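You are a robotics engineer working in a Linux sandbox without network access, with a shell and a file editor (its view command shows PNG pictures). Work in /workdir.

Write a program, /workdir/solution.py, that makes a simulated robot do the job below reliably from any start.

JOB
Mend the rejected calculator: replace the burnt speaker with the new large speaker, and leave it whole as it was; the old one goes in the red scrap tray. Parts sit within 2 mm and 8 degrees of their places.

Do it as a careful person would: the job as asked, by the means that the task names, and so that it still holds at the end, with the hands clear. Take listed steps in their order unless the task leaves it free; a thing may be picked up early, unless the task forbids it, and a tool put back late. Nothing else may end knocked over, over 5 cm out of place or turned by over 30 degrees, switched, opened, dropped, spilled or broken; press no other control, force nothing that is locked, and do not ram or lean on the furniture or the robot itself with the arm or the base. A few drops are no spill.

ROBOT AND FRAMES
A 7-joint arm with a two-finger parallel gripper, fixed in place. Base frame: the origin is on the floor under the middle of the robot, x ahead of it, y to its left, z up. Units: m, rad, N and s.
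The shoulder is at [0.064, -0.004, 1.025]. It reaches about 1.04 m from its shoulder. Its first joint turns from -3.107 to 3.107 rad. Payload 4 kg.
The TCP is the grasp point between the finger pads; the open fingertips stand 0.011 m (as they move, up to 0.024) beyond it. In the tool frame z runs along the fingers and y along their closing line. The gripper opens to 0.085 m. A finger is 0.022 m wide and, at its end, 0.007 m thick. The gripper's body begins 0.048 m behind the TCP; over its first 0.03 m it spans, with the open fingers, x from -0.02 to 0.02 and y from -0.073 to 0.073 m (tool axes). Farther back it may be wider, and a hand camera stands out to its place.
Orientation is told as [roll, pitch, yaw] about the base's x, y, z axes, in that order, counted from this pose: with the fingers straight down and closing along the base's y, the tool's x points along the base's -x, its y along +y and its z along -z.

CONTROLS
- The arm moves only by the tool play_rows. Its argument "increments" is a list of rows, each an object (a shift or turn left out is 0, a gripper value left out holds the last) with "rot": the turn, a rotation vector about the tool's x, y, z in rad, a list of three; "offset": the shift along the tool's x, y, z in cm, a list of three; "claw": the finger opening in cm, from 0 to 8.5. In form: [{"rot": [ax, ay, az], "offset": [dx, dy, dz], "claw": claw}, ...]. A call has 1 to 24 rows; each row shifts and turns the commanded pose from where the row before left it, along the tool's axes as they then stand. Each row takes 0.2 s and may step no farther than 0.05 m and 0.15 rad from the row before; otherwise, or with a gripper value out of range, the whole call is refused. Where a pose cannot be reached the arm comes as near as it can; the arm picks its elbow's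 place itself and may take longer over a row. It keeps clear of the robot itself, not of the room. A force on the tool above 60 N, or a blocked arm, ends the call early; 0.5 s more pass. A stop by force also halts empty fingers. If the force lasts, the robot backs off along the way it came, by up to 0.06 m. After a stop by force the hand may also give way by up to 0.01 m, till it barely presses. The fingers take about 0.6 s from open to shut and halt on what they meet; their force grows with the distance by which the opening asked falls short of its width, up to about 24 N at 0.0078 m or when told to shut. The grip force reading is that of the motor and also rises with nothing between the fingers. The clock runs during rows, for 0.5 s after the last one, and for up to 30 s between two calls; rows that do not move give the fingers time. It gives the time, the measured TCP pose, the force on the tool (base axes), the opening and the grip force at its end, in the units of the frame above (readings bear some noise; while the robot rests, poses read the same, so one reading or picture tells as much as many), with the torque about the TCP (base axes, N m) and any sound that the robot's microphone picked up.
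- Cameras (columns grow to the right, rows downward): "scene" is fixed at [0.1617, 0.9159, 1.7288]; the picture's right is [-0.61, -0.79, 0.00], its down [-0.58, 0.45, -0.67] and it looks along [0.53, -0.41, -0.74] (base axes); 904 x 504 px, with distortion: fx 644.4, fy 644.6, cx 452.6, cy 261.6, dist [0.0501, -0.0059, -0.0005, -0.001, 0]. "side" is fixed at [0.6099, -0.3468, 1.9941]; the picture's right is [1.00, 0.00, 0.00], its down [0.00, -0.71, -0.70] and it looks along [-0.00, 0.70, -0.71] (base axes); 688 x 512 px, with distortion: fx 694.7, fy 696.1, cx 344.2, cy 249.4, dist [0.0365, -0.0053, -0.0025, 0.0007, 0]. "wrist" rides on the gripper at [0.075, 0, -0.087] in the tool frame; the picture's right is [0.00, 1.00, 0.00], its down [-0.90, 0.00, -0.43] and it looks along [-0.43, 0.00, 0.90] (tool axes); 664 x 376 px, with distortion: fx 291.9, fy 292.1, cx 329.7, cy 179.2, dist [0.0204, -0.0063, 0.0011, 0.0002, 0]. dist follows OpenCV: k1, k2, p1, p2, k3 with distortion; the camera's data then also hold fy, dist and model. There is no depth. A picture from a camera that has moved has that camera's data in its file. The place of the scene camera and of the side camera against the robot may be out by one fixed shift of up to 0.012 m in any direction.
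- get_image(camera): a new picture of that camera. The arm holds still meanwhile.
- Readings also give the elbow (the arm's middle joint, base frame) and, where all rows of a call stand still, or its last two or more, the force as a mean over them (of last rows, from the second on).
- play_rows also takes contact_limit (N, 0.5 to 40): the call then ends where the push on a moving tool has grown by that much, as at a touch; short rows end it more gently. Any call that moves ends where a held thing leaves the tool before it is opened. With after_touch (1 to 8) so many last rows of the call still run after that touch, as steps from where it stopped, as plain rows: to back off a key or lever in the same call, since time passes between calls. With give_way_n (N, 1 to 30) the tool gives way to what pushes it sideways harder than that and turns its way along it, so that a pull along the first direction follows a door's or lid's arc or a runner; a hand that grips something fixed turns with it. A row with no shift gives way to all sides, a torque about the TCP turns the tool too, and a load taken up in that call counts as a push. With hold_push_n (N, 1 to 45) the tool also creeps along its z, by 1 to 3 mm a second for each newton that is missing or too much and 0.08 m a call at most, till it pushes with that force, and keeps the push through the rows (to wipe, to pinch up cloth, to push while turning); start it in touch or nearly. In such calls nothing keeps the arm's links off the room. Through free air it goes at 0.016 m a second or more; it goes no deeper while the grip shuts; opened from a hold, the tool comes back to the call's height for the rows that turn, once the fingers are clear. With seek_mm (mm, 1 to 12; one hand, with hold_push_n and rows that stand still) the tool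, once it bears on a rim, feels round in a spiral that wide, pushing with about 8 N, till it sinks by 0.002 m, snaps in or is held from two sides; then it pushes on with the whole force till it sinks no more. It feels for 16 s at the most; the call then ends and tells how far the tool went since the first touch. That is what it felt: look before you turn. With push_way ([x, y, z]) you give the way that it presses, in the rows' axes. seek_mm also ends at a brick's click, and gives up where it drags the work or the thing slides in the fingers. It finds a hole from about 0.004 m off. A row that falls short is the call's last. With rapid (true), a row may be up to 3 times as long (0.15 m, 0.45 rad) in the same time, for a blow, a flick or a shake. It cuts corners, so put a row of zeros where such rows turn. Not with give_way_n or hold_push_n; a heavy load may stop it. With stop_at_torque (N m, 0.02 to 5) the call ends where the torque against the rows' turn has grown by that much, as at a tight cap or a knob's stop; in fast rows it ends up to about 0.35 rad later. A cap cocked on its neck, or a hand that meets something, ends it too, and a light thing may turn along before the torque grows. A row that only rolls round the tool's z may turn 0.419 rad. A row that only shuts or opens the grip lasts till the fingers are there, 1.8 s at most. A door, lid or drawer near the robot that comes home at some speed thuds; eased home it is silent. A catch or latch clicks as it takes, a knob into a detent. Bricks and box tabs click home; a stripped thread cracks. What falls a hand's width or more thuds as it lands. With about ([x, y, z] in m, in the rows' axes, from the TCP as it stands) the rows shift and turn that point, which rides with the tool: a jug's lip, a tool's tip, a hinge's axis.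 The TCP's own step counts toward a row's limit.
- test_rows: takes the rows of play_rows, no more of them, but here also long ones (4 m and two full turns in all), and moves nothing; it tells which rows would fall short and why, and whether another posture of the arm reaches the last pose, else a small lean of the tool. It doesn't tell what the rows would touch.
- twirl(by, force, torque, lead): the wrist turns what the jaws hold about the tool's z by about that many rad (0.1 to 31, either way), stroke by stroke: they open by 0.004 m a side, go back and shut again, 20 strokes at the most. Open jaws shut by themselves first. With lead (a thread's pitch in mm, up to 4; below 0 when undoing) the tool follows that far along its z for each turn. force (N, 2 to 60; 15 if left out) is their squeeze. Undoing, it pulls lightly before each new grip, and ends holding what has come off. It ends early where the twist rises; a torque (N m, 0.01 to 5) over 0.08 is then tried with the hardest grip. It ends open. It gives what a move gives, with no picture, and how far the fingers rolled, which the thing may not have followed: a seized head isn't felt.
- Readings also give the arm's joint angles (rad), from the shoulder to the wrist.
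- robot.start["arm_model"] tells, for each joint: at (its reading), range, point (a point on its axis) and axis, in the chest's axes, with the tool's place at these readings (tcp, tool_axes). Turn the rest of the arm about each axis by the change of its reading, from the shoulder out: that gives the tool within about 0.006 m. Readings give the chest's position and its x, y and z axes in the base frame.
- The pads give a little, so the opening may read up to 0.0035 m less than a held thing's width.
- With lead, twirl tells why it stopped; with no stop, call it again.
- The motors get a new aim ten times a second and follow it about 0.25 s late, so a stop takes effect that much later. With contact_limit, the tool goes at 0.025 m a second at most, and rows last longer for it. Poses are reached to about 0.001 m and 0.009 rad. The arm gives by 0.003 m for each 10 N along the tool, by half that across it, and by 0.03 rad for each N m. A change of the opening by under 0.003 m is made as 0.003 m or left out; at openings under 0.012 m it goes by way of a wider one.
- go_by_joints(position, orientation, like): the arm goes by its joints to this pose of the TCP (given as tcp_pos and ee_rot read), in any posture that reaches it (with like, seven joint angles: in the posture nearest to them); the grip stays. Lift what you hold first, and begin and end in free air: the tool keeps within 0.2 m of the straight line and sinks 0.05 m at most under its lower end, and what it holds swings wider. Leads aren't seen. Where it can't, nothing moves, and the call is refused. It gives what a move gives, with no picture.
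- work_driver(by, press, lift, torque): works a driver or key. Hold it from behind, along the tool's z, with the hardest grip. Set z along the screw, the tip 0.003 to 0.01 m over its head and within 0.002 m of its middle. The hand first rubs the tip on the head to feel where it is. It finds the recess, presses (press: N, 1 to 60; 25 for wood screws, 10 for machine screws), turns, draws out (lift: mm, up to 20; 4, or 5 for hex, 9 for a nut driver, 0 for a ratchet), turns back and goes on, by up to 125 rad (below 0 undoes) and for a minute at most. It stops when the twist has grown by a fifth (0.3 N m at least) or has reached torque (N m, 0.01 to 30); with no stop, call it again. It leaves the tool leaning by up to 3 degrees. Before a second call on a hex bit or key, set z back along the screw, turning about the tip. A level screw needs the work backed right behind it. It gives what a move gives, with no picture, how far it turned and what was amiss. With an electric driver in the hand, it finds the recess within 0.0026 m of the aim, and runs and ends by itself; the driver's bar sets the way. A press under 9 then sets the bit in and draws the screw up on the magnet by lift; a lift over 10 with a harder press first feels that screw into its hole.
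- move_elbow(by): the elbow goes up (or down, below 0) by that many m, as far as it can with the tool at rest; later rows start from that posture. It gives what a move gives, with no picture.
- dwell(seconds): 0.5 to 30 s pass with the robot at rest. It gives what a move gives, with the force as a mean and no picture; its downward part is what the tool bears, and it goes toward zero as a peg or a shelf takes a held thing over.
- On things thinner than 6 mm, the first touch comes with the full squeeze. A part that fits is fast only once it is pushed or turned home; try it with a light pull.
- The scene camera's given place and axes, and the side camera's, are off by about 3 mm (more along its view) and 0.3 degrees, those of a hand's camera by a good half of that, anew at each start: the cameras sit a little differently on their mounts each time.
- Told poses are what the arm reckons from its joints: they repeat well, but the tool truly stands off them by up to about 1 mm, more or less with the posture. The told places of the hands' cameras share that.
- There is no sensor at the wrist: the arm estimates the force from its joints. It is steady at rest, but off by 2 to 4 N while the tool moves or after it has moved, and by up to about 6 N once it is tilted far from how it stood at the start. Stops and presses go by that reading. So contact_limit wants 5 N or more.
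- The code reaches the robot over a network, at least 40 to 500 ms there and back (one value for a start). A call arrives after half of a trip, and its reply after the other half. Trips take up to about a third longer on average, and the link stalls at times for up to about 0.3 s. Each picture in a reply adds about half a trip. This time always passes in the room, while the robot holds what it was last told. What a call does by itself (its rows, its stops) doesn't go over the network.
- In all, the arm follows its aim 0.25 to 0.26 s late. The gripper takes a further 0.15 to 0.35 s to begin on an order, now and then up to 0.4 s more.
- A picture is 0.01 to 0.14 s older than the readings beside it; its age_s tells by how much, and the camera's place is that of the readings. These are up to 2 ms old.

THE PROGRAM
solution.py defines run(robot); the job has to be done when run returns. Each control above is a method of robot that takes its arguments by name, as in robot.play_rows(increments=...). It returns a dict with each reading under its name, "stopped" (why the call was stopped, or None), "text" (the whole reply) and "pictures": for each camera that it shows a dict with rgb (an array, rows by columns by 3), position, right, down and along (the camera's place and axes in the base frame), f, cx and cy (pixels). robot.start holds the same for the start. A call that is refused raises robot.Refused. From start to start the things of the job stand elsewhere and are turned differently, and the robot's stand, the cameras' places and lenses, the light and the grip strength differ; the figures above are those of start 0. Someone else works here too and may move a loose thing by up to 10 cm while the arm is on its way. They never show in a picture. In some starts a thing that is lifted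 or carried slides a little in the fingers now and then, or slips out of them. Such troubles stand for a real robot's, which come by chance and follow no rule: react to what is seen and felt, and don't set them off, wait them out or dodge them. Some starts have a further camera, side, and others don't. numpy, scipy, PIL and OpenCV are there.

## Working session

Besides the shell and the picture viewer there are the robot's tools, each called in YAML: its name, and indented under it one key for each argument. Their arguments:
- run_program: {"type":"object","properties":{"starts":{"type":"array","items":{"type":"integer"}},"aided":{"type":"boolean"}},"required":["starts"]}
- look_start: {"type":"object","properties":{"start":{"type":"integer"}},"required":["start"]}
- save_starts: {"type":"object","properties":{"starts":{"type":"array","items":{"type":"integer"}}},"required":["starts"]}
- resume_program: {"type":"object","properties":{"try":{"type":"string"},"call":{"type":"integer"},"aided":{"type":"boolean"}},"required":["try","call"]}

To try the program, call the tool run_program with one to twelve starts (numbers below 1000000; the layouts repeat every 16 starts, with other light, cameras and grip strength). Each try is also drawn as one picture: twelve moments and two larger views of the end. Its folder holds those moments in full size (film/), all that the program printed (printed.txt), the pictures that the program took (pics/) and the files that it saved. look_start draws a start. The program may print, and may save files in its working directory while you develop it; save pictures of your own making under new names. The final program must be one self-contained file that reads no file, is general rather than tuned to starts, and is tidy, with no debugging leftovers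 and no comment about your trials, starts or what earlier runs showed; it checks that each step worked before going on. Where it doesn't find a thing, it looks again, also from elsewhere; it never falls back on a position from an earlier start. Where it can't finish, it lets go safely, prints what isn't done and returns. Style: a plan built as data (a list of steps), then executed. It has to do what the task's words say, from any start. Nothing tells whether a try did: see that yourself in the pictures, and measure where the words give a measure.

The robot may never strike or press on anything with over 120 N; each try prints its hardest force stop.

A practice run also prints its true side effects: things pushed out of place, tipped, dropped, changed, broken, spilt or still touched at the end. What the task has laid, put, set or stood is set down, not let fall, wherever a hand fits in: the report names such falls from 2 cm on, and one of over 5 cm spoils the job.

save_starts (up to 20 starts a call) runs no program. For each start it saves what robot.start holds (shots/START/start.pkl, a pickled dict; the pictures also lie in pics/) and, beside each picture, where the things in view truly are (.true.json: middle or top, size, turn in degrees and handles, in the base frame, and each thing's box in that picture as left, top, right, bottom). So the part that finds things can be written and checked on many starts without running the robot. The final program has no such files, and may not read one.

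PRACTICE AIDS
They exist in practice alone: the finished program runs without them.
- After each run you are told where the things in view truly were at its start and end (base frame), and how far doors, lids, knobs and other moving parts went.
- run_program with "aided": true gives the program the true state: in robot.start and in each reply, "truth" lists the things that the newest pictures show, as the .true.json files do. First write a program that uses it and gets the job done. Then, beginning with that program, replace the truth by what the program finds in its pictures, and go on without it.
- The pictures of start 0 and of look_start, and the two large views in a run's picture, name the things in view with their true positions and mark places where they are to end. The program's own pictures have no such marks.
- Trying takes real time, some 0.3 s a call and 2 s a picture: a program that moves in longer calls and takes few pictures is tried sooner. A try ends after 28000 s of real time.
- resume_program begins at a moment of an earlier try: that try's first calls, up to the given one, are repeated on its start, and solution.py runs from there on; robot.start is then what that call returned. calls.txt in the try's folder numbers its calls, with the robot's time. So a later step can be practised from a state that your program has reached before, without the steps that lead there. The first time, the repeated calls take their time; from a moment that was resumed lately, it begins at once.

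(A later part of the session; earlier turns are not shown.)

```bash
cd /workdir; cat dev/build.sh; wc dev/p*.py; cat dev/p1_geometry.py dev/p2_models.py dev/p3_vision.py
```

```text
#!/bin/bash
cd /workdir/dev; cat p[0-9]_*.py > ../solution.py
for f in "$@"; do cat $f >> ../solution.py; done
python3 -c "import ast;ast.parse(open('/workdir/solution.py').read())" && wc -l ../solution.py
  126   418  3162 dev/p1_geometry.py
  252  1561 11294 dev/p2_models.py
  309  2043 15506 dev/p3_vision.py
  221  1442 11142 dev/p4_bench.py
  151   829  7177 dev/p5_arm.py
  500  2602 24359 dev/p6_job.py
   51   205  1939 dev/p7_plan.py
 1610  9100 74579 total
"""Replace the burnt speaker of the rejected calculator with the new large one.

Things are found by fitting edge models of them to the pictures. Poses are 4x4 matrices in
the base frame unless a name says otherwise; lengths are in metres, angles in radians.
"""
import re
from contextlib import suppress
from dataclasses import dataclass
from functools import cached_property
from itertools import product
from typing import Callable

import cv2
import numpy as np
from numpy.linalg import inv, norm
from scipy.ndimage import gaussian_filter
from scipy.optimize import differential_evolution
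from scipy.spatial.transform import Rotation

MM = 0.001
DEG = np.pi / 180
UP = np.array([0.0, 0.0, 1.0])


class Unfinished(Exception):
    """The job cannot go on."""


class Retry(Exception):
    """A step has not worked, but may if it is begun again."""


class Moved(Retry):
    """A thing has turned up in another place than the one that the hand was making for."""


class Dropped(Retry):
    """A part has slipped out of the fingers at the given pose."""

    def __init__(self, part, pose):
        super().__init__(f"the {part.name} slipped out of the fingers")
        self.part, self.pose = part, pose


# ---------------------------------------------------------------- poses

def motion(shift=(0, 0, 0), turn=(0, 0, 0)):
    pose = np.eye(4)
    pose[:3, :3] = Rotation.from_rotvec(np.array(turn, float)).as_matrix()
    pose[:3, 3] = shift
    return pose


def upright(position, yaw):
    return motion(position, (0, 0, yaw))


def twisted(pose, twist):
    """The pose shifted and turned along its own axes."""
    return pose @ motion(twist[:3], twist[3:6])


def raised(pose, by):
    return motion(by * UP) @ pose


def at_height(pose, z):
    return raised(pose, z - pose[2, 3])


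def carry(pose, points):
    return points @ pose[:3, :3].T + pose[:3, 3]


def yaw_of(pose):
    return np.arctan2(pose[1, 0] - pose[0, 1], pose[0, 0] + pose[1, 1])


def turn_of(pose):
    return Rotation.from_matrix(pose[:3, :3]).as_rotvec()


def spun(pose, angle):
    return pose @ upright((0, 0, 0), angle)


def lean_of(pose):
    """The turn about a level axis that is left once the yaw is taken out."""
    return turn_of(spun(pose, -yaw_of(pose)))


def tilt_of(pose):
    return np.arccos(np.clip(pose[2, 2], -1, 1))


def levelled(pose):
    """The upright pose whose x has the same heading."""
    return upright(pose[:3, 3], np.arctan2(pose[1, 0], pose[0, 0]))


def spun_towards(pose, yaw, period):
    """Of the poses that lie whole periods apart, the one nearest to the yaw."""
    return spun(pose, period * round(wrapped(yaw - yaw_of(pose)) / period))


def tipped(pose, turn):
    """The pose turned where it stands, about the base's axes."""
    return motion(pose[:3, 3], turn) @ motion(turn=turn_of(pose))


def flat_distance(a, b):
    return np.hypot(*(a[:2, 3] - b[:2, 3]))


def distance(a, b):
    return norm(a[:3, 3] - b[:3, 3])


def is_over(pose, centre, size):
    return np.all(np.abs((inv(centre) @ pose)[:2, 3]) < np.divide(size, 2))


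def wrapped(angle, period=2 * np.pi):
    return (angle + period / 2) % period - period / 2


# ---------------------------------------------------------------- what the things look like

# Colour channels in which the inside of an outline is brighter than its outside.
LIGHT = np.array([1, 1, 1]) / 3
DARK = -LIGHT
GREEN = np.array([-0.2, 1.0, -0.8])
RED = np.array([1.0, -1, 0])
BROWN = np.array([1.0, -0.3, -0.7])
SILVER = np.array([0.6, -0.2, 0.4])

# Ranges of (red - green) / (red + green).
GREENISH, GREYISH, BROWNISH, REDDISH, ANY_TINT = (-1, -0.03), (-0.1, 0.1), (0.12, 0.4), (0.3, 1), (-1, 1)

# Plates that stand in for the gripper's outline (tool frame): x, z from, z to, and y from and
# to, counted outwards from a finger's pad.
GRIPPER_SHAPE = np.array([
    (12, -18, 25, -1, 9), (0, -18, 25, -1, 9), (-12, -18, 25, -1, 9),
    (6, -22, 10, 0, 16), (0, -22, 10, 0, 16),
    (12, -80, -15, -2, 22), (10, -80, -27, -2, 44), (10, -80, -36, -2, 90),
    (20, -200, -56, -80, 80)]) * MM


# An edge sample is a row of five vectors: its point (mm), the way into the face that it bounds, its colour
# channel, that face's normal, and a further side that it has to be seen from.
POINT, INWARD, CHANNEL, NORMAL, FACING = range(5)


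def box(length, width, z, channel, centre=(0, 0), step=2.5, facing=UP):
    """Edge samples round a level rectangle."""
    rows = []
    for inward, depth, side in (((1, 0), length, width), ((-1, 0), length, width),
                                ((0, 1), width, length), ((0, -1), width, length)):
        inward = np.array(inward)
        count = max(1, round(side / step))
        for along in ((np.arange(count) + 0.5) / count - 0.5) * side:
            point = centre - depth / 2 * inward + along * inward[::-1]
            rows.append([(*point, z), (*inward, 0), channel, UP, facing])
    return np.array(rows)


def ring(diameter, z, channel, centre=(0, 0), step=2.0):
    angles = np.linspace(0, 2 * np.pi, round(np.pi * diameter / step), endpoint=False)
    return np.array([[(*(centre + diameter / 2 * out), z), (*-out, 0), channel, UP, UP]
                     for out in np.stack([np.cos(angles), np.sin(angles)], 1)])


def thick(outline, low):
    """A thick thing shows its upper edge on the far side, and a lower one on the near side."""
    far, near = outline.copy(), outline.copy()
    far[:, FACING], near[:, FACING], near[:, POINT, 2] = outline[:, INWARD], -outline[:, INWARD], low
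    return [far, near]


def underside(outline):
    """The same outline on the foot of a thing, seen from below."""
    rows = outline * (1, 1, -1)
    rows[:, POINT, 2], rows[:, CHANNEL] = 0, outline[:, CHANNEL]
    return rows


def slab(outline):
    """The silhouette of a slab with this top: the edges between a face in view and one that is not."""
    top, side = outline.copy(), outline.copy()
    top[:, FACING] = outline[:, INWARD]
    side[:, INWARD], side[:, NORMAL], side[:, FACING] = -UP, -outline[:, INWARD], -UP
    return [top, side, underside(top), underside(side)]


def turned(outline, angle):
    rows = carry(upright((0, 0, 0), angle), outline)
    rows[:, CHANNEL] = outline[:, CHANNEL]
    return rows


def speaker_windows(channel):
    """The eight windows in a speaker's flange; the magnet hides those behind it."""
    window = box(4.5, 4.5, 4, channel, (13.3, 0), step=4, facing=(10, 0, 4.5))
    return [turned(window, k * np.pi / 4) for k in range(8)]


def burnt_cross():
    arm = box(6, 2.4, 14.3, 1.7 * RED, (4.6, 0), step=2)
    arm = arm[arm[:, INWARD, 0] <= 0]
    return [turned(arm, (k + 0.5) * np.pi / 2) for k in range(4)]


def case_outline():
    """Along the fixture's walls the rim only counts where it hides the gap between the two."""
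    rows = box(150.2, 125.2, 0, DARK, step=3)
    walled = np.abs(rows[:, POINT, :2]).min(axis=1) < 49
    rows[walled, FACING] = rows[walled, INWARD] - 0.1 * UP
    return rows


def tray_outline():
    """The rim without its rounded corners."""
    rows = box(111, 91, 25, RED, step=4)
    return rows[(np.abs(rows[:, POINT, :2]) < (46, 36)).any(axis=1)]


def blocks(*rows):
    """A body that is its own mirror image along x and y, as rows of x from, x to, y from, y to and top (mm)."""
    rows = np.array(rows) * MM
    rows[:, (0, 2)] = np.where(rows[:, (0, 2)] > 0, rows[:, (0, 2)], -np.inf)
    return rows


def depths_in(body, points):
    """How deep each point lies in one of the body's blocks; below zero if it is outside."""
    x, y, z = np.abs(points[..., :1]), np.abs(points[..., 1:2]), points[..., 2:]
    x_from, x_to, y_from, y_to, top = body.T
    return np.min([x - x_from, x_to - x, y - y_from, y_to - y, top - z], axis=0).max(axis=-1)


class Model:
    """The edges of a thing that looks the same again after a turn by `period`.

    `tint` is the range of its redness just inside the first outline."""

    def __init__(self, period, tint, *outlines):
        points, self.inward, self.channels, self.normals, self.facing = np.concatenate(outlines).swapaxes(0, 1)
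        self.points = points * MM
        self.tangents = np.cross(self.normals, self.inward)
        self.period, self.tint = period, tint
        self.surface = (self.points + 2 * MM * self.inward)[:len(outlines[0])]
        self.radius = np.hypot(*self.points[:, :2].T).max()

    def faces(self, eye):
        """Which samples the eye can see; marks on a face are lost at a grazing angle."""
        rays = (eye - self.points) / norm(eye - self.points, axis=1, keepdims=True)
        least = 0.35 * np.all(self.normals == self.facing, axis=1)
        return np.all(np.sum(rays * (self.normals, self.facing), axis=2) > least, axis=0)

    def layers(self):
        """The samples grouped by height and channel."""
        keys = np.column_stack([np.round(self.points[:, 2] / (2 * MM)), self.channels])
        return [np.all(keys == key, axis=1) for key in np.unique(keys, axis=0)]


@dataclass(eq=False)
class Thing:
    """Something on the bench; its pose is that of the middle of its foot."""
    name: str
    size: tuple
    blocks: np.ndarray
    model: Model

    @property
    def room(self):
        return np.array(self.size[:2])


@dataclass(eq=False)
class Part(Thing):
    depth: float        # of its seat below the top of the case
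    entry: float        # height over the seat at which it meets its pins or rim
    snug: float         # below this height over the seat it has passed them
    latches: bool
    grip_height: float  # of the fingertips over its foot
    wholes: list        # models that serve however it lies
    fine_model: Model = None

    @property
    def handle(self):
        """Length and width of its last block, which is the one to take it by."""
        return 2 * self.blocks[-1, (1, 3)]

    @property
    def opening(self):
        return self.handle[1] + SLACKS[0]

    @property
    def room(self):
        """Its outline together with the open fingers."""
        return np.maximum(self.size[:2], (0, self.opening + 0.018))

    @property
    def is_round(self):
        return self.size[0] == self.size[1]

    @cached_property
    def points(self):
        """Points all through it."""
        ticks = [np.linspace(0, extent, round(extent / (1.5 * MM)) + 1) for extent in self.size]
        grid = np.stack(np.meshgrid(*ticks), -1).reshape(-1, 3) - np.multiply(self.size, (0.5, 0.5, 0))
        radial = grid * UP + np.outer(norm(grid[:, :2], axis=1), (1, 0, 0))
        return grid[depths_in(self.blocks, radial if self.is_round else grid) > -0.1 * MM]


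# The case's pose is that of the middle of its top, with the reject label towards -y.
CASE_EDGES = [case_outline(), box(80, 17, 0.6, LIGHT, (0, -50), step=2)]
CASE = Model(2 * np.pi, ANY_TINT, *CASE_EDGES)
SHUT_CASE = Model(2 * np.pi, ANY_TINT, *CASE_EDGES, box(108.8, 70.8, -0.1, LIGHT, step=3))
CASE_SIZE = (0.150, 0.125)
CASE_HEIGHT = 0.040      # over the bench, in its fixture
FIXTURE_SIZE = (0.210, 0.165)
TRAY_FLOOR = 0.004

SLACKS = (0.011, 0.006)  # by which the fingers open wider than a part: as a rule, and where room is short

# The bench, the fixture's plate and walls, the case's floor, ledge and walls, and its posts and pins.
CASE_BLOCKS = blocks(
    (0, 900, 0, 900, -40), (0, 100, 0, 75, -35), (76, 88, 0, 40, -7), (0, 50, 63, 76, -7),
    (0, 75, 0, 63, -30), (52, 75, 0, 63, -4), (0, 75, 33, 63, -4), (55, 75, 0, 63, 0), (0, 75, 36, 63, 0),
    (24, 33, 0, 4.5, -26), (26.5, 30.5, 0, 2, -16), (38.5, 47.5, 0, 4.5, -14), (41, 45, 0, 2, -6))
SPEAKER_BLOCKS = blocks((0, 18, 0, 18, 4), (0, 9, 0, 9, 14))

HATCH_EDGES = box(108.8, 70.8, 3.9, LIGHT), box(49, 11, 16, LIGHT, step=6)
BOARD_RIM = box(97.9, 35.6, 2.2, GREEN)
BOARD_CHIPS = [box(31.8, 15.6, 10, SILVER, step=4), *(box(10.6, 8.4, 3, -GREEN, (x, 0), step=4) for x in (-27, 27))]
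BOARD_HOLES = [ring(5.3, 2.5, -GREEN, (x, 0)) for x in (-43.1, 43.1)]
RETAINER_RIM = box(68.1, 27.8, 10.3, LIGHT, step=2)
RETAINER_HOLES = [ring(20.2, 10.5, DARK), *(ring(5, 10.7, DARK, (x, 0), step=1) for x in (-28.5, 28.5))]
BURNT_TOP = [ring(17.8, 14, BROWN, step=1.5), *burnt_cross(), *speaker_windows(DARK - BROWN)]
NEW_TOP = [ring(17.6, 14, SILVER), *speaker_windows(-GREEN)]

TRAY = Thing(
    "scrap tray", (0.110, 0.090, 0.025), blocks((0, 55, 0, 45, 4), (50, 56, 0, 46, 25), (0, 56, 40, 46, 25)),
    Model(np.pi, REDDISH, tray_outline()))
HATCH = Part(
    "hatch", (0.109, 0.071, 0.016), blocks((0, 55, 0, 36, 4), (0, 25, 0, 6, 16)),
    Model(np.pi, GREYISH, *HATCH_EDGES),
    depth=0.004, entry=0.004, snug=0.0017, latches=True, grip_height=0.0048,
    wholes=[Model(np.pi, GREYISH, *slab(HATCH_EDGES[0]), HATCH_EDGES[1])])
BOARD = Part(
    "voice board", (0.098, 0.036, 0.010), blocks((0, 49, 0, 18, 3), (0, 16, 0, 8, 10)),
    Model(np.pi, GREENISH, BOARD_RIM, *BOARD_CHIPS, *BOARD_HOLES,
          *(box(3.1, 3.9, 2.6, BROWN, (x, y), step=4) for x in range(-30, 31, 6) for y in (-14.1, 14.1))),
    depth=0.014, entry=0.008, snug=0.0038, latches=True, grip_height=0.0038,
    wholes=[Model(np.pi, GREENISH, *slab(BOARD_RIM), *BOARD_CHIPS, *BOARD_HOLES, *map(underside, BOARD_HOLES))])
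RETAINER = Part(
    "retainer", (0.068, 0.028, 0.010), blocks((0, 34, 0, 14, 10)),
    Model(np.pi, GREYISH, RETAINER_RIM, *RETAINER_HOLES),
    depth=0.026, entry=0.010, snug=0.0038, latches=True, grip_height=0.0023,
    wholes=[Model(np.pi, GREYISH, *slab(RETAINER_RIM), RETAINER_HOLES[0], underside(RETAINER_HOLES[0]))],
    fine_model=Model(np.pi, ANY_TINT, *RETAINER_HOLES[1:]))
BURNT_SPEAKER = Part(
    "burnt speaker", (0.036, 0.036, 0.014), SPEAKER_BLOCKS,
    Model(np.pi / 2, BROWNISH, *BURNT_TOP),
    depth=0.030, entry=0.005, snug=0.0015, latches=False, grip_height=0.0058,
    wholes=[Model(np.pi / 2, (0.05, 0.35), *slab(ring(35.8, 3.9, channel)), *BURNT_TOP) for channel in (BROWN, -RED)])
NEW_SPEAKER = Part(
    "new speaker", (0.036, 0.036, 0.014), SPEAKER_BLOCKS,
    Model(np.pi / 4, GREENISH, *thick(ring(35.8, 3.8, GREEN), 3), *NEW_TOP),
    depth=0.030, entry=0.005, snug=0.0015, latches=False, grip_height=0.0058,
    wholes=[Model(np.pi / 4, GREENISH, *slab(ring(35.8, 3.9, GREEN)), *NEW_TOP)],
    fine_model=Model(np.pi / 4, ANY_TINT, ring(35.8, 3.9, GREEN), *speaker_windows(-GREEN)))

# The lowest and highest ratios red-green and green-blue of a speaker's flange.
FLANGE_COLOURS = {BURNT_SPEAKER: ((0.05, 0.07), (0.3, 0.25)), NEW_SPEAKER: ((-1, 0.14), (-0.3, 0.5))}


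# ---------------------------------------------------------------- pictures
< truncated lines 393-402 >
...1, 0.01, 0.5, 0.5, 0.3)
IN_FIXTURE = (0.002, 0.002, 0.002, 1e-4, 1e-4, 0.02)
AS_GRIPPED = (0.002, 0.001, 1e-5, 0.002, 1e-4, 0.02)
SLID = (0.004, 0.001, 0.004, 0.002, 0.1, 0.02)


@dataclass
class Sighting:
    pose: np.ndarray
    match: float        # share of the visible edges that lie where the model has them
    seen: float         # share of the model's edges that are in view

    @property
    def score(self):
        return self.match * min(1.0, self.seen / 0.5)

    @property
    def evidence(self):
        """For comparing attitudes that show different shares of the edges."""
        return self.seen * (self.match - 0.4)

    @property
    def plausible(self):
        return self.score > 0.5

    @property
    def sure(self):
        return self.score > 0.68


class View:
    """One picture with its camera's pose; for the hand camera also the tool's, and its opening."""

    def __init__(self, picture, camera, tool=None, opening=0.0):
        self.rgb = cv2.GaussianBlur((picture["rgb"] / np.float32(255)) ** GAMMA, (0, 0), 0.7)
        self.focal = np.array([picture["f"], picture.get("fy", picture["f"])])
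        self.centre = np.array([picture["cx"], picture["cy"]])
        self.distortion = picture.get("dist", (0, 0, 0, 0, 0))
        self.camera, self.tool, self.opening = camera, tool, opening
        self.case = None        # its pose, if what it hides is to be left out

    def pixels(self, local):
        """Pixels of points given in the camera's axes."""
        k1, k2, p1, p2, k3 = self.distortion
        depth = np.maximum(local[..., 2], 1e-4)
        x, y = (np.clip(local[..., i] / depth, -1.6, 1.6) for i in (0, 1))
        r2 = x * x + y * y
        gain = 1 + r2 * (k1 + r2 * (k2 + r2 * k3))
        bent = np.stack([x * gain + 2 * p1 * x * y + p2 * (r2 + 2 * x * x),
                         y * gain + 2 * p2 * x * y + p1 * (r2 + 2 * y * y)], -1)
        return bent * self.focal + self.centre

    def shows(self, local, pixels):
        """Which points lie within the picture and not behind the gripper or the case."""
        size = np.array(self.rgb.shape[1::-1])
        shown = (local[..., 2] > 0.02) & np.all((pixels > 3) & (pixels < size - 4), axis=-1)
        if self.tool is not None:
            to_tool = inv(self.tool) @ self.camera
            shown &= ~behind_gripper(to_tool[:3, 3], carry(to_tool, local), self.opening)
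        if self.case is not None:
            to_case = inv(self.case) @ self.camera
            shown[shown] = ~behind_case(to_case[:3, 3], carry(to_case, local[shown]))
        return shown

    def colours(self, pixels):
        flat = pixels.reshape(len(pixels), -1, 2).astype(np.float32)
        found = cv2.remap(self.rgb, flat, None, cv2.INTER_LINEAR, borderMode=cv2.BORDER_REPLICATE)
        return found.reshape(pixels.shape[:-1] + (3,))

    def sample(self, points):
        """The colours at points of the base frame, and which of them are in view."""
        local = carry(inv(self.camera), points)
        pixels = self.pixels(local)
        return 255 * self.colours(pixels) ** (1 / GAMMA), self.shows(local, pixels)

    def edges(self, model, placing, reach):
        """Search across each model edge, `reach` pixels to either side, for the picture's edge.

        Returns which samples are in view, and for each the edge's pixel, normal and strength."""
        local = carry(placing, model.points)
        pixels = self.pixels(local)
        tangent = self.pixels(carry(placing, model.points + 0.2 * MM * model.tangents)) - pixels
        inward = self.pixels(carry(placing, model.points + 0.2 * MM * model.inward)) - pixels
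        tangent /= norm(tangent, axis=1, keepdims=True) + 1e-9
        normal = tangent[:, ::-1] * (1, -1)
        normal *= np.sign(np.sum(normal * inward, axis=1, keepdims=True))
        shown = self.shows(local, pixels) & model.faces(inv(placing)[:3, 3])

        steps = np.arange(-reach - 1, reach + 1.01, 0.5)
        grid = (pixels[:, None, None] + steps[None, :, None, None] * normal[:, None, None]
                + np.array([-1.0, 0, 1])[None, None, :, None] * tangent[:, None, None])
        colours = self.colours(grid).mean(axis=2)
        to_grey_levels = 255 / GAMMA * (colours.mean(axis=(1, 2)) + 0.004) ** (1 / GAMMA - 1)
        profile = np.einsum("nsc,nc,n->ns", colours, model.channels, to_grey_levels)
        slope, steps = profile[:, 2:] - profile[:, :-2], steps[1:-1]
        left, mid, right = slope[:, :-2], slope[:, 1:-1], slope[:, 2:]
        peaks = np.where((mid >= left) & (mid > right), np.maximum(mid, 0), 0)
        best = np.argmax(peaks * np.exp(-0.5 * (steps[1:-1] / reach) ** 2), axis=1)
        left, mid, right, peak = (a[np.arange(len(best)), best] for a in (left, mid, right, peaks))
        offset = steps[1:-1][best] + 0.25 * (right - left) / np.maximum(2 * mid - left - right, 1e-6)
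        strength = shown * peak ** 2 / (peak ** 2 + FAINT_EDGE ** 2)
        return shown, pixels + np.where(peak > 0, offset, 0)[:, None] * normal, normal, strength


def camera_pose(picture):
    pose = motion(picture["position"])
    axes = np.array([picture["right"], picture["down"], picture["along"]]).T
    pose[:3, :3] = Rotation.from_matrix(axes).as_matrix()
    return pose


def behind_gripper(eye, points, opening):
    """Which points (tool frame) the fingers, their links or the palm hide from the eye."""
    hidden = np.zeros(points.shape[:-1], bool)
    for x, near, far, inner, outer in GRIPPER_SHAPE:
        with np.errstate(divide="ignore", invalid="ignore"):
            share = (x - eye[0]) / (points[..., 0] - eye[0])
            y = np.abs(eye[1] + share * (points[..., 1] - eye[1])) - opening / 2
            z = eye[2] + share * (points[..., 2] - eye[2])
        hidden |= (share > 0) & (share < 1.02) & (z > near) & (z < far) & (y > inner) & (y < outer)
    return hidden


def behind_case(eye, points):
    """Which points (the case's frame) it or its fixture hides from the eye."""
    rays = (eye - points) / (eye - points)[:, 2:]
    return np.any([depths_in(CASE_BLOCKS, points + rise * MM * rays) > 0 for rise in (5, 9, 14, 20, 28)], axis=0)


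def adjust(model, views, placing, spread, reaches):
    """Find the parameters for which placing(parameters, view) lays the model on its edges.

    `spread` tells how far each parameter is likely to be from zero."""
    spread = np.array(spread, float)
    values = np.zeros(len(spread))
    for reach in reaches:
        found = [view.edges(model, placing(values, view), reach) for view in views]
        strength = np.concatenate([edges[3] for edges in found])

        def gaps(trial):
            return np.concatenate([
                np.sum((view.pixels(carry(placing(trial, view), model.points)) - pixels) * normal, axis=1)
                for view, (_, pixels, normal, _) in zip(views, found)])

        gap = gaps(values)
        slopes = np.stack([(gaps(values + step) - gap) / 1e-5 for step in 1e-5 * np.eye(len(values))], 1)
        step = np.zeros(len(values))
        for width in (reach, reach / 2, reach / 3, reach / 3):
            weight = strength / (1 + ((gap + slopes @ step) / width) ** 2) ** 2
            step = -np.linalg.solve(slopes.T * weight @ slopes + np.diag(spread ** -2),
                                    slopes.T * weight @ gap + values * spread ** -2)
        values += step
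    shown = np.concatenate([edges[0] for edges in found])
    match = np.sum(strength * (np.abs(gaps(values)) < 1.0)) / max(shown.sum(), 1)
    return values, match, shown.mean()


def has_tint(model, view, pose):
    colours, shown = view.sample(carry(pose, model.surface))
    red, green, _ = colours[shown].T
    return shown.any() and model.tint[0] <= np.median((red - green) / (red + green + 1)) <= model.tint[1]


def fit(model, view, guess, spread, reaches=(8, 6, 4, 3, 2, 2)):
    """Refine a guessed pose against a view."""
    to_camera = inv(view.camera)
    twist, match, seen = adjust(model, [view], lambda trial, _: to_camera @ twisted(guess, trial), spread, reaches)
    pose = twisted(guess, twist)
    return Sighting(pose, match * has_tint(model, view, pose), seen)


def best_of(sightings, margin=0.0):
    """The best sighting; the first one unless another beats it by the margin."""
    best = max(sightings, key=lambda sighting: sighting.score)
    return best if best.score > sightings[0].score + margin else sightings[0]


def settle(model, view, guess, supports):
    """Fit a thing as resting level at one of the heights, unless it clearly lies otherwise."""
    def resting(pose):
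        z = min(supports, key=lambda support: abs(support - pose[2, 3]))
        eye, ray = view.camera[:3, 3], pose[:3, 3] - view.camera[:3, 3]
        return fit(model, view, upright(eye + ray * (z - eye[2]) / ray[2], yaw_of(pose)), LEVEL, (5, 4, 3, 2, 2))

    askew = fit(model, view, guess, ASKEW)
    return best_of([best_of([resting(guess), resting(askew.pose)]), askew], margin=0.1)


def edge_field(view, points, channel):
    """The direction of the picture's edges on a grid of points, faint edges counting less."""
    colours, shown = view.sample(points)
    grey = cv2.GaussianBlur((colours @ channel).astype(np.float32), (0, 0), 0.8)
    field = np.dstack([cv2.Sobel(grey, -1, 1, 0), cv2.Sobel(grey, -1, 0, 1)]) / 8
    field /= norm(field, axis=2, keepdims=True) + FAINT_EDGE
    return field * cv2.erode(shown.astype(np.uint8), np.ones((3, 3)))[..., None]


def candidates(model, view, centre, span, z, count=3):
    """The likeliest upright poses at height z within `span` of the centre, with their scores."""
    cell = max(model.radius / 22, 1.2 * MM)
    rim = int(model.radius / cell) + 2
    ticks = cell * np.arange(-int(span / cell) - rim, int(span / cell) + rim + 1)
    grid = np.dstack([*np.meshgrid(ticks + centre[0], ticks + centre[1]), np.zeros((len(ticks),) * 2)])
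    yaws = np.linspace(0, model.period, int(model.period * model.radius / (2 * cell)) + 1, endpoint=False)
    scores = np.zeros((len(yaws),) + (len(ticks) - 2 * rim,) * 2, np.float32)
    for layer in model.layers():
        points, inward = model.points[layer], model.inward[layer]
        field = edge_field(view, grid + (z + points[:, 2].mean()) * UP, model.channels[layer][0])
        for score, yaw in zip(scores, yaws):
            turn = upright((0, 0, 0), yaw)
            columns, rows, _ = np.round(carry(turn, points) / cell).astype(int).T + rim
            template = np.zeros((2 * rim + 1, 2 * rim + 1, 2), np.float32)
            np.add.at(template, (rows, columns), carry(turn, inward)[:, :2] / len(model.points))
            score += cv2.matchTemplate(field, template, cv2.TM_CCORR)
    best, found = scores.max(axis=0), []
    for _ in range(count):
        row, column = np.unravel_index(best.argmax(), best.shape)
        yaw = yaws[scores[:, row, column].argmax()]
        found.append((best[row, column], upright(grid[row + rim, column + rim] + z * UP, yaw)))
        cv2.circle(best, (int(column), int(row)), rim // 2, -1, cv2.FILLED)
    return found


def find_shut_case(view, centre, span, z):
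    return best_of([fit(SHUT_CASE, view, pose, ANY_HEIGHT) for _, pose in candidates(SHUT_CASE, view, centre, span, z)])


def colour_blobs(bounds, views, near, span):
    """The likeliest places in space of a speaker-sized thing of this colour."""
    ticks = np.arange(-span, span, 0.004)
    grid = near + np.stack(np.meshgrid(ticks, ticks, 0.004 * np.arange(14)), -1)
    votes = 0
    for colours, shown in (view.sample(grid) for view in views):
        ratios = -np.diff(colours) / (colours[..., :2] + colours[..., 1:] + 1)
        votes += shown & np.all((ratios > bounds[0]) & (ratios < bounds[1]), axis=-1)
    blobs = gaussian_filter(votes ** 2.0, 1.5) - gaussian_filter(votes ** 2.0, (5, 5, 1.5))
    for _ in range(3):
        middle = grid.reshape(-1, 3)[blobs.argmax()]
        blobs[norm(grid - middle, axis=-1) < 0.03] = -np.inf
        yield motion(middle)


def likely_places(part, views, near, span):
    """Where a tumbled part may be: where its colour is, or edges like those of its top or long side."""
    models = [part.model]
    if part.is_round:
        yield from colour_blobs(FLANGE_COLOURS[part], views, near, span)
    else:
        length, *widths = np.divide(part.size, MM)
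        models += [Model(np.pi, ANY_TINT, box(length, width, 5, part.model.channels[0])) for width in widths]
    found = [candidate for model, view, rise in product(models, views[:3], (-0.005, 0.015))
             for candidate in candidates(model, view, near, span, near[2] + rise, count=6)]
    yield from (pose for _, pose in sorted(found, key=lambda candidate: -candidate[0]))


def distinct(poses, gap):
    """The poses that are not close to an earlier one."""
    kept = []
    for pose in poses:
        if all(distance(pose, other) > gap for other in kept):
            kept.append(pose)
    return kept


def fit_tumbled(part, views, middle):
    """Fit the part, in whatever attitude, to the views that show the place of its middle."""
    def refined(model, guess, reaches):
        twist, match, seen = adjust(model, views, lambda trial, view: inv(view.camera) @ twisted(guess, trial),
                                    TUMBLED, reaches)
        return Sighting(twisted(guess, twist), match, seen / ONE_SIDE), model

    views = [view for view in views if view.sample(middle[None, None, :3, 3])[1].all()]
    if len(views) < 2:
        return Sighting(middle, 0, 0)
    headings = np.linspace(0, 2 * np.pi, 6 if part.is_round else 2, endpoint=False)
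    turns = [(roll, 0, 0) for roll in (5, 50, 90, 130, 175)] + [(0, 45, 0)] * (not part.is_round)
    guesses = [spun(levelled(middle), heading) @ motion(turn=np.multiply(turn, DEG)) @ motion(-0.003 * UP)
               for heading, turn in product(headings, turns)]
    rough = [refined(model, guess, (12, 8, 5, 3)) for model, guess in product(part.wholes, guesses)]
    rough.sort(key=lambda found: -found[0].evidence)
    fine = [refined(model, sighting.pose, (6, 4, 3, 2, 2)) for sighting, model in rough[:4]]
    sighting, model = max(fine, key=lambda found: found[0].evidence)
    sighting.match *= np.mean([has_tint(model, view, sighting.pose) for view in views]) >= 0.5
    return sighting


def fit_in_fingers(part, view, guess):
    """Fit a held part as it was gripped, unless it has clearly slid along the pads or pitched."""
    slides = [(x, 0, z, 0, 0, 0) for x in (0, -0.004, 0.004) for z in (0, -0.005)]
    slides += [(0, 0, -0.002, 0, pitch, 0) for pitch in (-0.2, 0.2)]
    slid = best_of([fit(part.model, view, twisted(guess, slide), SLID) for slide in slides], margin=0.03)
    sighting = best_of([fit(part.model, view, guess, AS_GRIPPED), slid], margin=0.08)
    if part.fine_model is not None:
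        fine = fit(part.fine_model, view, sighting.pose, SLID if sighting is slid else AS_GRIPPED, (3, 3, 2, 2))
        if fine.match > 0.5:
            sighting.pose = fine.pose
    return sighting
```

```bash
cd /workdir; cat dev/p4_bench.py dev/p5_arm.py
```

```text
# ---------------------------------------------------------------- the bench

# The hand's frame lies between the fingertips, with z up when they point down and the camera
# towards -x. A finger's back stands this far out from its pad at these heights.
FINGER_BACK = np.array([(0, 0), (7, 0), (8, 8), (12, 12), (14, 22), (22, 39), (44, 51)]) * MM
PALM_POINTS = np.array([(x, y, 62) for x in (-20, 20) for y in range(-72, 73, 12)]
                       + [(42, y, z) for y in range(-40, 41, 20) for z in range(95, 171, 15)]
                       + [(x, y, 85) for x in range(-110, -29, 16) for y in range(-40, 41, 16)]) * MM
PAD_WIDTH = 0.022
WIDE_OPEN = 0.085
CLEARANCE = 0.0015
DOUBT = 0.002           # about the place of a tumbled part


def tip_rise(opening):
    """The fingers swing on links, so they draw back as they open."""
    return (opening / 2 - 0.006) ** 2 / 0.106


def finger_points(grip):
    """Points on the underside of both fingers, in the hand's frame."""
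    outwards = np.arange(0, FINGER_BACK[-1, 0], 2 * MM)
    heights = np.interp(outwards, *FINGER_BACK.T) + tip_rise(grip.width)
    return np.array([(x, side * (grip.opening / 2 + y), z) for x in PAD_WIDTH * np.linspace(-0.5, 0.5, 5)
                     for side in (-1, 1) for y, z in zip(outwards, heights)])


@dataclass
class Grip:
    """A way to take a part. Only a plain one serves to put it in."""
    hand: np.ndarray    # in the part's frame
    width: float
    opening: float
    oddness: float
    plain: bool = False

    @property
    def least_opening(self):
        """Below this the fingers are empty. A pinched part may turn between them, down to its thinnest."""
        return self.width - 0.004 if self.plain else 0.0005


def plain_grips(part):
    """By the middle of the handle: as the part lies, then from other sides and less widely open."""
    width, middle = part.handle[1], (part.grip_height - tip_rise(part.handle[1])) * UP
    return [Grip(upright(middle, turn), width, width + slack,
                 0.5 * (slack < SLACKS[0]) + 0.4 * (turn > 0 and not part.is_round), plain=True)
            for turn, slack in product(np.arange(0, 2 * np.pi, part.model.period), SLACKS)]


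def pinch(points, tips):
    """The grip on those of a part's points that lie between the pads, with the fingertips at this pose.

    It is the odder the less it bites, the more the part flares out beyond the pads, and the farther
    the two contacts are from facing each other."""
    points = carry(inv(tips), points)
    within = np.minimum(PAD_WIDTH / 2 - np.abs(points[:, 0]), points[:, 2])
    if within.max() <= DOUBT:
        return Grip(tips, 0, 0, 50 - within.max() / MM)
    firm, touched, loose = (points[within > margin] for margin in (DOUBT, 0, -DOUBT))
    left, right = (touched[y < y.min() + MM][:, ::2] for y in (touched[:, 1], -touched[:, 1]))
    skew = norm(np.maximum(0, np.maximum(left.min(axis=0) - right.max(axis=0), right.min(axis=0) - left.max(axis=0))))
    width, span = np.ptp(touched[:, 1]), np.ptp(loose[:, 1])
    flare = (span - np.ptp(firm[:, 1])) / (2 * DOUBT)
    bite = np.prod(np.minimum(np.ptp(firm[:, ::2], axis=0), (0.018, 0.008))) / MM ** 2
    hand = tips @ motion((0, loose[:, 1].min() + span / 2, -tip_rise(width)))
    opening = np.clip(span + SLACKS[1], 0.013, WIDE_OPEN)
    excess = max(span + SLACKS[1] - opening, 0) / MM
    return Grip(hand, width, opening, 1.5 * flare + skew / 0.008 + 100 / (bite + 10) + excess)


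@dataclass
class Upset:
    """A way to turn a part: take it, stand it on a free spot, and drag it on from there before letting it go."""
    grips: list
    standing: np.ndarray    # the hand's pose on the spot
    drag: tuple = (0, 0, 0)
    tilt: float = 0         # of the parts that it serves for


def somersault(tilt, width, sides, take_at, stand_at, drag=(0, 0)):
    """An upset about the line between the fingers, for a part that rests in the open.

    Places are x and z (mm) and the hand's lean (degrees)."""
    def pose(x, z, lean=0):
        return motion((x * MM, 0, z * MM), (0, lean * DEG, 0))

    width *= MM
    hand = pose(*take_at) @ motion(-tip_rise(width) * UP)
    grips = [Grip(upright((0, 0, 0), turn) @ hand, width, width + slack, 0.5 * (slack < SLACKS[0]))
             for turn, slack in product(np.linspace(0, 2 * np.pi, sides, endpoint=False), SLACKS)]
    return Upset(grips, pose(*stand_at), pose(*drag)[:3, 3], tilt * DEG)


SPEAKER_UPSETS = [somersault(180, 36, sides=8, take_at=(0, 4.5, -20), stand_at=(0, 12, 30)),
                  somersault(131, 36, sides=1, take_at=(0, 8, -20), stand_at=(0, 12, 58))]
UPSETS = {BURNT_SPEAKER: SPEAKER_UPSETS, NEW_SPEAKER: SPEAKER_UPSETS, HATCH: [],
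          RETAINER: [somersault(180, 68, sides=2, take_at=(0, 4.5, -20), stand_at=(0, 12, 58)),
                     somersault(90, 68, sides=1, take_at=(0, 10, -20), stand_at=(0, 12, 58))],
          BOARD: [somersault(180, 36, sides=2, take_at=(-33, 2.5, 0), stand_at=(-55, 82, 85), drag=(45, -12))]}


def footing(part, pose):
    """The upright frame under a tumbled part, with y along the line that somersaults turn it about."""
    x, y, _ = pose[:3, 0] if part is BOARD else -pose[:3, 2]
    return upright((*pose[:2, 3], carry(pose, part.points)[:, 2].min()), np.arctan2(y, x))


def righting(grip, points, top):
    """The upset that leans the hand so as to turn a pinched part's top upwards; it leans farther ahead than aside."""
    x, y, z = top @ grip.hand[:3, :3]
    heading = np.arctan2(y, x)
    lean = min(np.arctan2(np.hypot(x, y), z), (30 + 25 * np.cos(heading) ** 2) * DEG)
    hand = motion(turn=lean * np.array([np.sin(heading), -np.cos(heading), 0]))
    return Upset([grip], raised(hand, -carry(hand @ inv(grip.hand), points)[:, 2].min()))


class Bench:
    """A map of what is not bare mat round the calculator."""

    CELL = 0.004

    def __init__(self, case, views, places):
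        self.frame = raised(case, -CASE_HEIGHT)
        ticks = self.CELL * np.arange(-110, 111)
        self.points = carry(self.frame, np.dstack([*np.meshgrid(ticks, ticks), np.zeros((len(ticks),) * 2)]))
        known = self.area(self.frame, np.add(FIXTURE_SIZE, 0.03))
        surround = self.area(self.frame, np.add(FIXTURE_SIZE, 0.08)) & ~known
        for thing, pose in places.items():
            known |= self.area(pose, thing.room + 0.016 + thing.size[2])
        bare = self.like_the_mat(views, surround) | known
        self.clutter = cv2.medianBlur((~bare).astype(np.uint8), 3) > 0
        self.barred = self.area(self.frame, FIXTURE_SIZE)

    def like_the_mat(self, views, surround):
        """The cells that some view shows in the hue of the mat round the fixture."""
        tints = []
        for view in views:
            colours, shown = view.sample(self.points)
            red, green, blue = np.moveaxis(colours, 2, 0)
            tints.append(shown * ((red - green) + 1j * ((red + green) / 2 - blue)) / (colours.mean(axis=2) + 10))
        tints = np.array(tints)
        samples = tints[(tints != 0) & surround]
        likeness = tints / (np.median(samples.real) + 1j * np.median(samples.imag))
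        return np.any((np.abs(np.angle(likeness)) < 20 * DEG) & (np.abs(likeness) > 0.3), axis=0)

    def area(self, pose, size):
        """The cells under a rectangle round the pose."""
        local = carry(inv(upright(pose[:3, 3], yaw_of(pose))), self.points)
        return np.all(np.abs(local[..., :2]) < np.divide(size, 2), axis=2)

    def hand_area(self, hand):
        """The cells under the gripper's body and the camera."""
        return self.area(hand, (0.05, 0.15)) | self.area(hand @ motion((-0.07, 0, 0)), (0.09, 0.09))

    def taken(self, places):
        areas = [self.area(pose, thing.room) for thing, pose in places.items()]
        return np.any([self.clutter, self.barred, *areas], axis=0)

    def bar(self, pose, size):
        self.barred |= self.area(pose, size)

    def cluttered(self, points):
        """The share of the points that lie over clutter."""
        middle = len(self.clutter) // 2
        columns, rows, _ = np.clip(np.round(carry(inv(self.frame), points) / self.CELL).astype(int), -middle, middle).T
        return self.clutter[rows + middle, columns + middle].mean()

    def clutter_between(self, start, end):
        x, y, _ = (end - start)[:3, 3]
        lane = upright((start + end)[:3, 3] / 2, np.arctan2(y, x))
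        return np.any(self.clutter & self.area(lane, (np.hypot(x, y), 0.08)))

    def overlap(self, points, places):
        """How deep the points reach into the bench, the case or the things in these places."""
        bodies = [(thing.blocks, pose) for thing, pose in places.items()]
        bodies.append((CASE_BLOCKS, raised(self.frame, CASE_HEIGHT)))
        return max(depths_in(body, carry(inv(pose), points)).max() for body, pose in bodies)

    def is_vacant(self, pose, places):
        point = raised(pose, 0.004)[None, :3, 3]
        return self.overlap(point, places) < 0 and not self.cluttered(point)

    def admits(self, part, pose, places):
        """Whether the part can lie so: on something, in nothing, and not where there was clutter before."""
        points = carry(pose, part.points)
        return abs(self.overlap(points, places)) < 0.006 and self.cluttered(points) < (0.7 if part.is_round else 0.35)

    def crowding(self, hand, grip, places):
        """How much is in the way of the hand in this pose; a millimetre of overlap counts as one."""
        fingers, palm = carry(hand, finger_points(grip)), carry(hand, PALM_POINTS)
        overlap = self.overlap(np.vstack([fingers, palm]), places)
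        return max(overlap + CLEARANCE, 0) / MM + 3 * self.cluttered(fingers) + 2.5 * self.cluttered(palm)

    def free_spot(self, room, places, shoulder, reach, all_round=False):
        """A place with that much room: near the calculator and the robot, and away from the tray.

        It is open to the hand as that will stand, or from all round."""
        def overlap(layer, area):
            return cv2.filter2D(layer.astype(np.float32), -1, (area / area.sum()).astype(np.float32))

        def away_from(point):
            return norm((self.points - point)[..., :2], axis=2)

        taken = self.taken(places)
        remoteness = away_from(self.frame[:3, 3]) + away_from(shoulder) - 0.6 * away_from(places[TRAY][:3, 3])
        if all_round:
            remoteness += 2 * overlap(self.clutter, self.area(self.frame, (0.3, 0.3)))
        options = []
        for turn, surcharge in ((-np.pi / 2, 0), (0, 0.05)):
            pose = spun(self.frame, turn)
            cost = (remoteness + surcharge + 0.7 * overlap(taken, self.area(pose, room + 0.05))
                    + overlap(self.clutter, self.hand_area(pose)))
            cost[(away_from(shoulder) > reach) | (overlap(taken, self.area(pose, room + 0.014)) > 1e-4)] = np.inf
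            options.append((cost.min(), upright(self.points.reshape(-1, 3)[cost.argmin()], yaw_of(pose))))
        cost, spot = min(options, key=lambda option: option[0])
        if np.isinf(cost):
            raise Unfinished("there is no free place on the bench")
        return spot


# ---------------------------------------------------------------- the arm

TIP = 0.0237
HAND = motion((0, 0, TIP), (0, np.pi, 0))   # leads from the tool's frame to the hand's, and back

SHOULDER = np.array([0.06, 0.0, 0.0])   # from the chest
ARM_LENGTH = 0.728                      # from the shoulder to the wrist, nearly stretched
HAND_LENGTH = 0.333                     # from the wrist to the fingertips
UPRIGHT_REACH = 0.712
WRIST_LIMIT = 2.75
DRIFT = 0.003
TOUCH = 0.0025                          # the lag that counts as a touch
GUARD = 10.0                            # newtons at which a guarded move ends
ROW_TURN = 0.14
ROWS_PER_CALL = 24


class Arm:
    """Moves the hand, and keeps track of what it holds and of what has been heard."""

    def __init__(self, robot):
        self.robot = robot
        self.reading = robot.start
        self.shoulder = robot.start["chest position"] + np.array(robot.start["chest axes"]).T @ SHOULDER
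        self.aim = self.pose
        self.told_mount = inv(self.pose @ HAND) @ camera_pose(robot.start["pictures"]["wrist"])
        self.mount = self.told_mount
        self.part = None
        self.grip = None
        self.held = None        # the part's pose in the hand's frame
        self.click = None       # the last sound of a latch: "pop" or "snap"

    @property
    def pose(self):
        turn = Rotation.from_euler("xyz", self.reading["ee_rot"]).as_rotvec()
        return motion(self.reading["tcp_pos"], turn) @ motion(-TIP * UP)

    @property
    def lag(self):
        """How far the hand is held back above its aim; it pushes with about 1.4 N a millimetre."""
        return self.pose[2, 3] - self.aim[2, 3]

    @property
    def in_usual_posture(self):
        return abs(wrapped(self.reading["joint angles"][6] - self.wrist_angle(self.pose))) < 0.9

    def view(self, name, picture):
        if name != "wrist":
            return View(picture, camera_pose(picture))
        tool = camera_pose(picture) @ inv(self.told_mount)
        return View(picture, tool @ self.mount, tool, self.reading["opening"])

    def look(self, name="wrist"):
        return self.view(name, self.robot.get_image(camera=name)["pictures"][name])

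    def bearing(self, pose):
        x, y, _ = pose[:3, 3] - self.shoulder
        return np.arctan2(y, x)

    def wrist_angle(self, hand):
        """About where the last joint stands with the hand in this pose."""
        return wrapped(np.pi + yaw_of(hand) - self.bearing(hand))

    def overreach(self, hand):
        return max(0.0, norm(carry(hand, HAND_LENGTH * UP) - self.shoulder) - ARM_LENGTH)

    def within_reach(self, hand):
        """The pose, with the fingers leaning outwards if the arm is too short for it as it is."""
        bearing = self.bearing(hand)
        for lean in np.arange(0, 45) * DEG:
            leaning = tipped(hand, lean * np.array([np.sin(bearing), -np.cos(bearing), 0]))
            if not self.overreach(leaning):
                return leaning
        raise Unfinished("a place is out of the arm's reach")

    def jump(self, target):
        """Go by the joints, into the elbow-up posture that all other moves count on.

        While the arm finds no way there, ask again from a little nearer."""
        target = self.within_reach(target)
        order = {"position": carry(target, TIP * UP).tolist(),
                 "orientation": Rotation.from_matrix(target[:3, :3]).as_euler("xyz").tolist(),
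                 "like": [self.bearing(target), 0.7, 0, 0.9, 0, 1.4, self.wrist_angle(target)]}
        for _ in range(6):
            with suppress(self.robot.Refused):
                return self.note(self.robot.go_by_joints(**order), target)
            self.move(motion((target - self.aim)[:3, 3] / 8) @ self.aim)
        raise Retry("the arm finds no way to a pose")

    def move(self, target, step=0.04, pause=0, guarded=False):
        """Go in a straight line, turning the way that the last joint allows.

        Rows are relative, so the aim is a reckoning; a pause in free air takes out its drift."""
        start, target = self.aim, self.within_reach(target)
        shift, lean = target[:3, 3] - start[:3, 3], lean_of(target) - lean_of(start)
        spin = self.wrist_angle(target) - self.wrist_angle(start) + wrapped(self.bearing(target) - self.bearing(start))
        count = max(1, int(np.ceil(max(norm(shift) / step, (abs(spin) + norm(lean)) / ROW_TURN) - 1e-6)))
        way = [tipped(upright(start[:3, 3] + done * shift, yaw_of(start) + done * spin), lean_of(start) + done * lean)
               for done in np.linspace(0, 1, count + 1)] + [target] * pause
        steps = [inv(before @ HAND) @ after @ HAND for before, after in zip(way, way[1:])]
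        rows = [{"rot": turn_of(row).tolist(), "offset": (100 * row[:3, 3]).tolist()} for row in steps]
        limit = {"contact_limit": GUARD} if guarded else {}
        for first in range(0, len(rows), ROWS_PER_CALL):
            batch = rows[first:first + ROWS_PER_CALL]
            self.note(self.robot.play_rows(increments=batch, **limit), way[first + len(batch)])
        if pause and distance(self.pose, self.aim) < DRIFT:
            self.aim = motion((self.pose - self.aim)[:3, 3] / 2) @ self.aim

    def note(self, reading, aim):
        """Take in a call's reply, and complain if the call has not gone as asked."""
        self.reading, self.aim = reading, aim
        for click in re.findall("pop|snap", str(reading.get("heard", ""))):
            self.click = click
        halt = reading["stopped"] or next((key for key in reading if key.startswith("out of reach")), None)
        if halt:
            self.aim = self.pose
        if self.part is not None and reading["opening"] < self.grip.least_opening:
            part, self.part = self.part, None
            raise Dropped(part, self.pose @ self.held)
        if halt:
            raise Retry(halt)

    def sink(self, z, lag=TOUCH):
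        """Go down until the hand bears on something near height z; tells how much higher that is."""
        while self.lag < lag and self.aim[2, 3] > z - lag - 0.010:
            self.move(raised(self.aim, -0.004), step=0.002)
        return self.pose[2, 3] - z

    def relax(self):
        """Take the push off whatever the hand bears on."""
        self.move(at_height(self.aim, self.pose[2, 3] - 0.0005), step=0.01)

    def set_fingers(self, opening):
        self.part = None
        if abs(self.reading["opening"] - opening) > 0.002:
            self.note(self.robot.play_rows(increments=[{"claw": 100 * opening}]), self.aim)

    def shut_on(self, part, grip, pose):
        """The pads centre the part and square it up, but leave it free to slide and pitch."""
        try:
            self.set_fingers(0.0)
            if not grip.least_opening < self.reading["opening"] < (grip.width + 0.002 if grip.plain else grip.opening):
                raise Retry(f"the fingers did not close on the {part.name}")
        except Retry:
            self.set_fingers(grip.opening)
            raise
        held = inv(self.pose) @ pose
        self.part, self.grip = part, grip
        self.held = motion(held[:3, 3] * (1, 0, 1), lean_of(held) * (0, 1, 0))
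```

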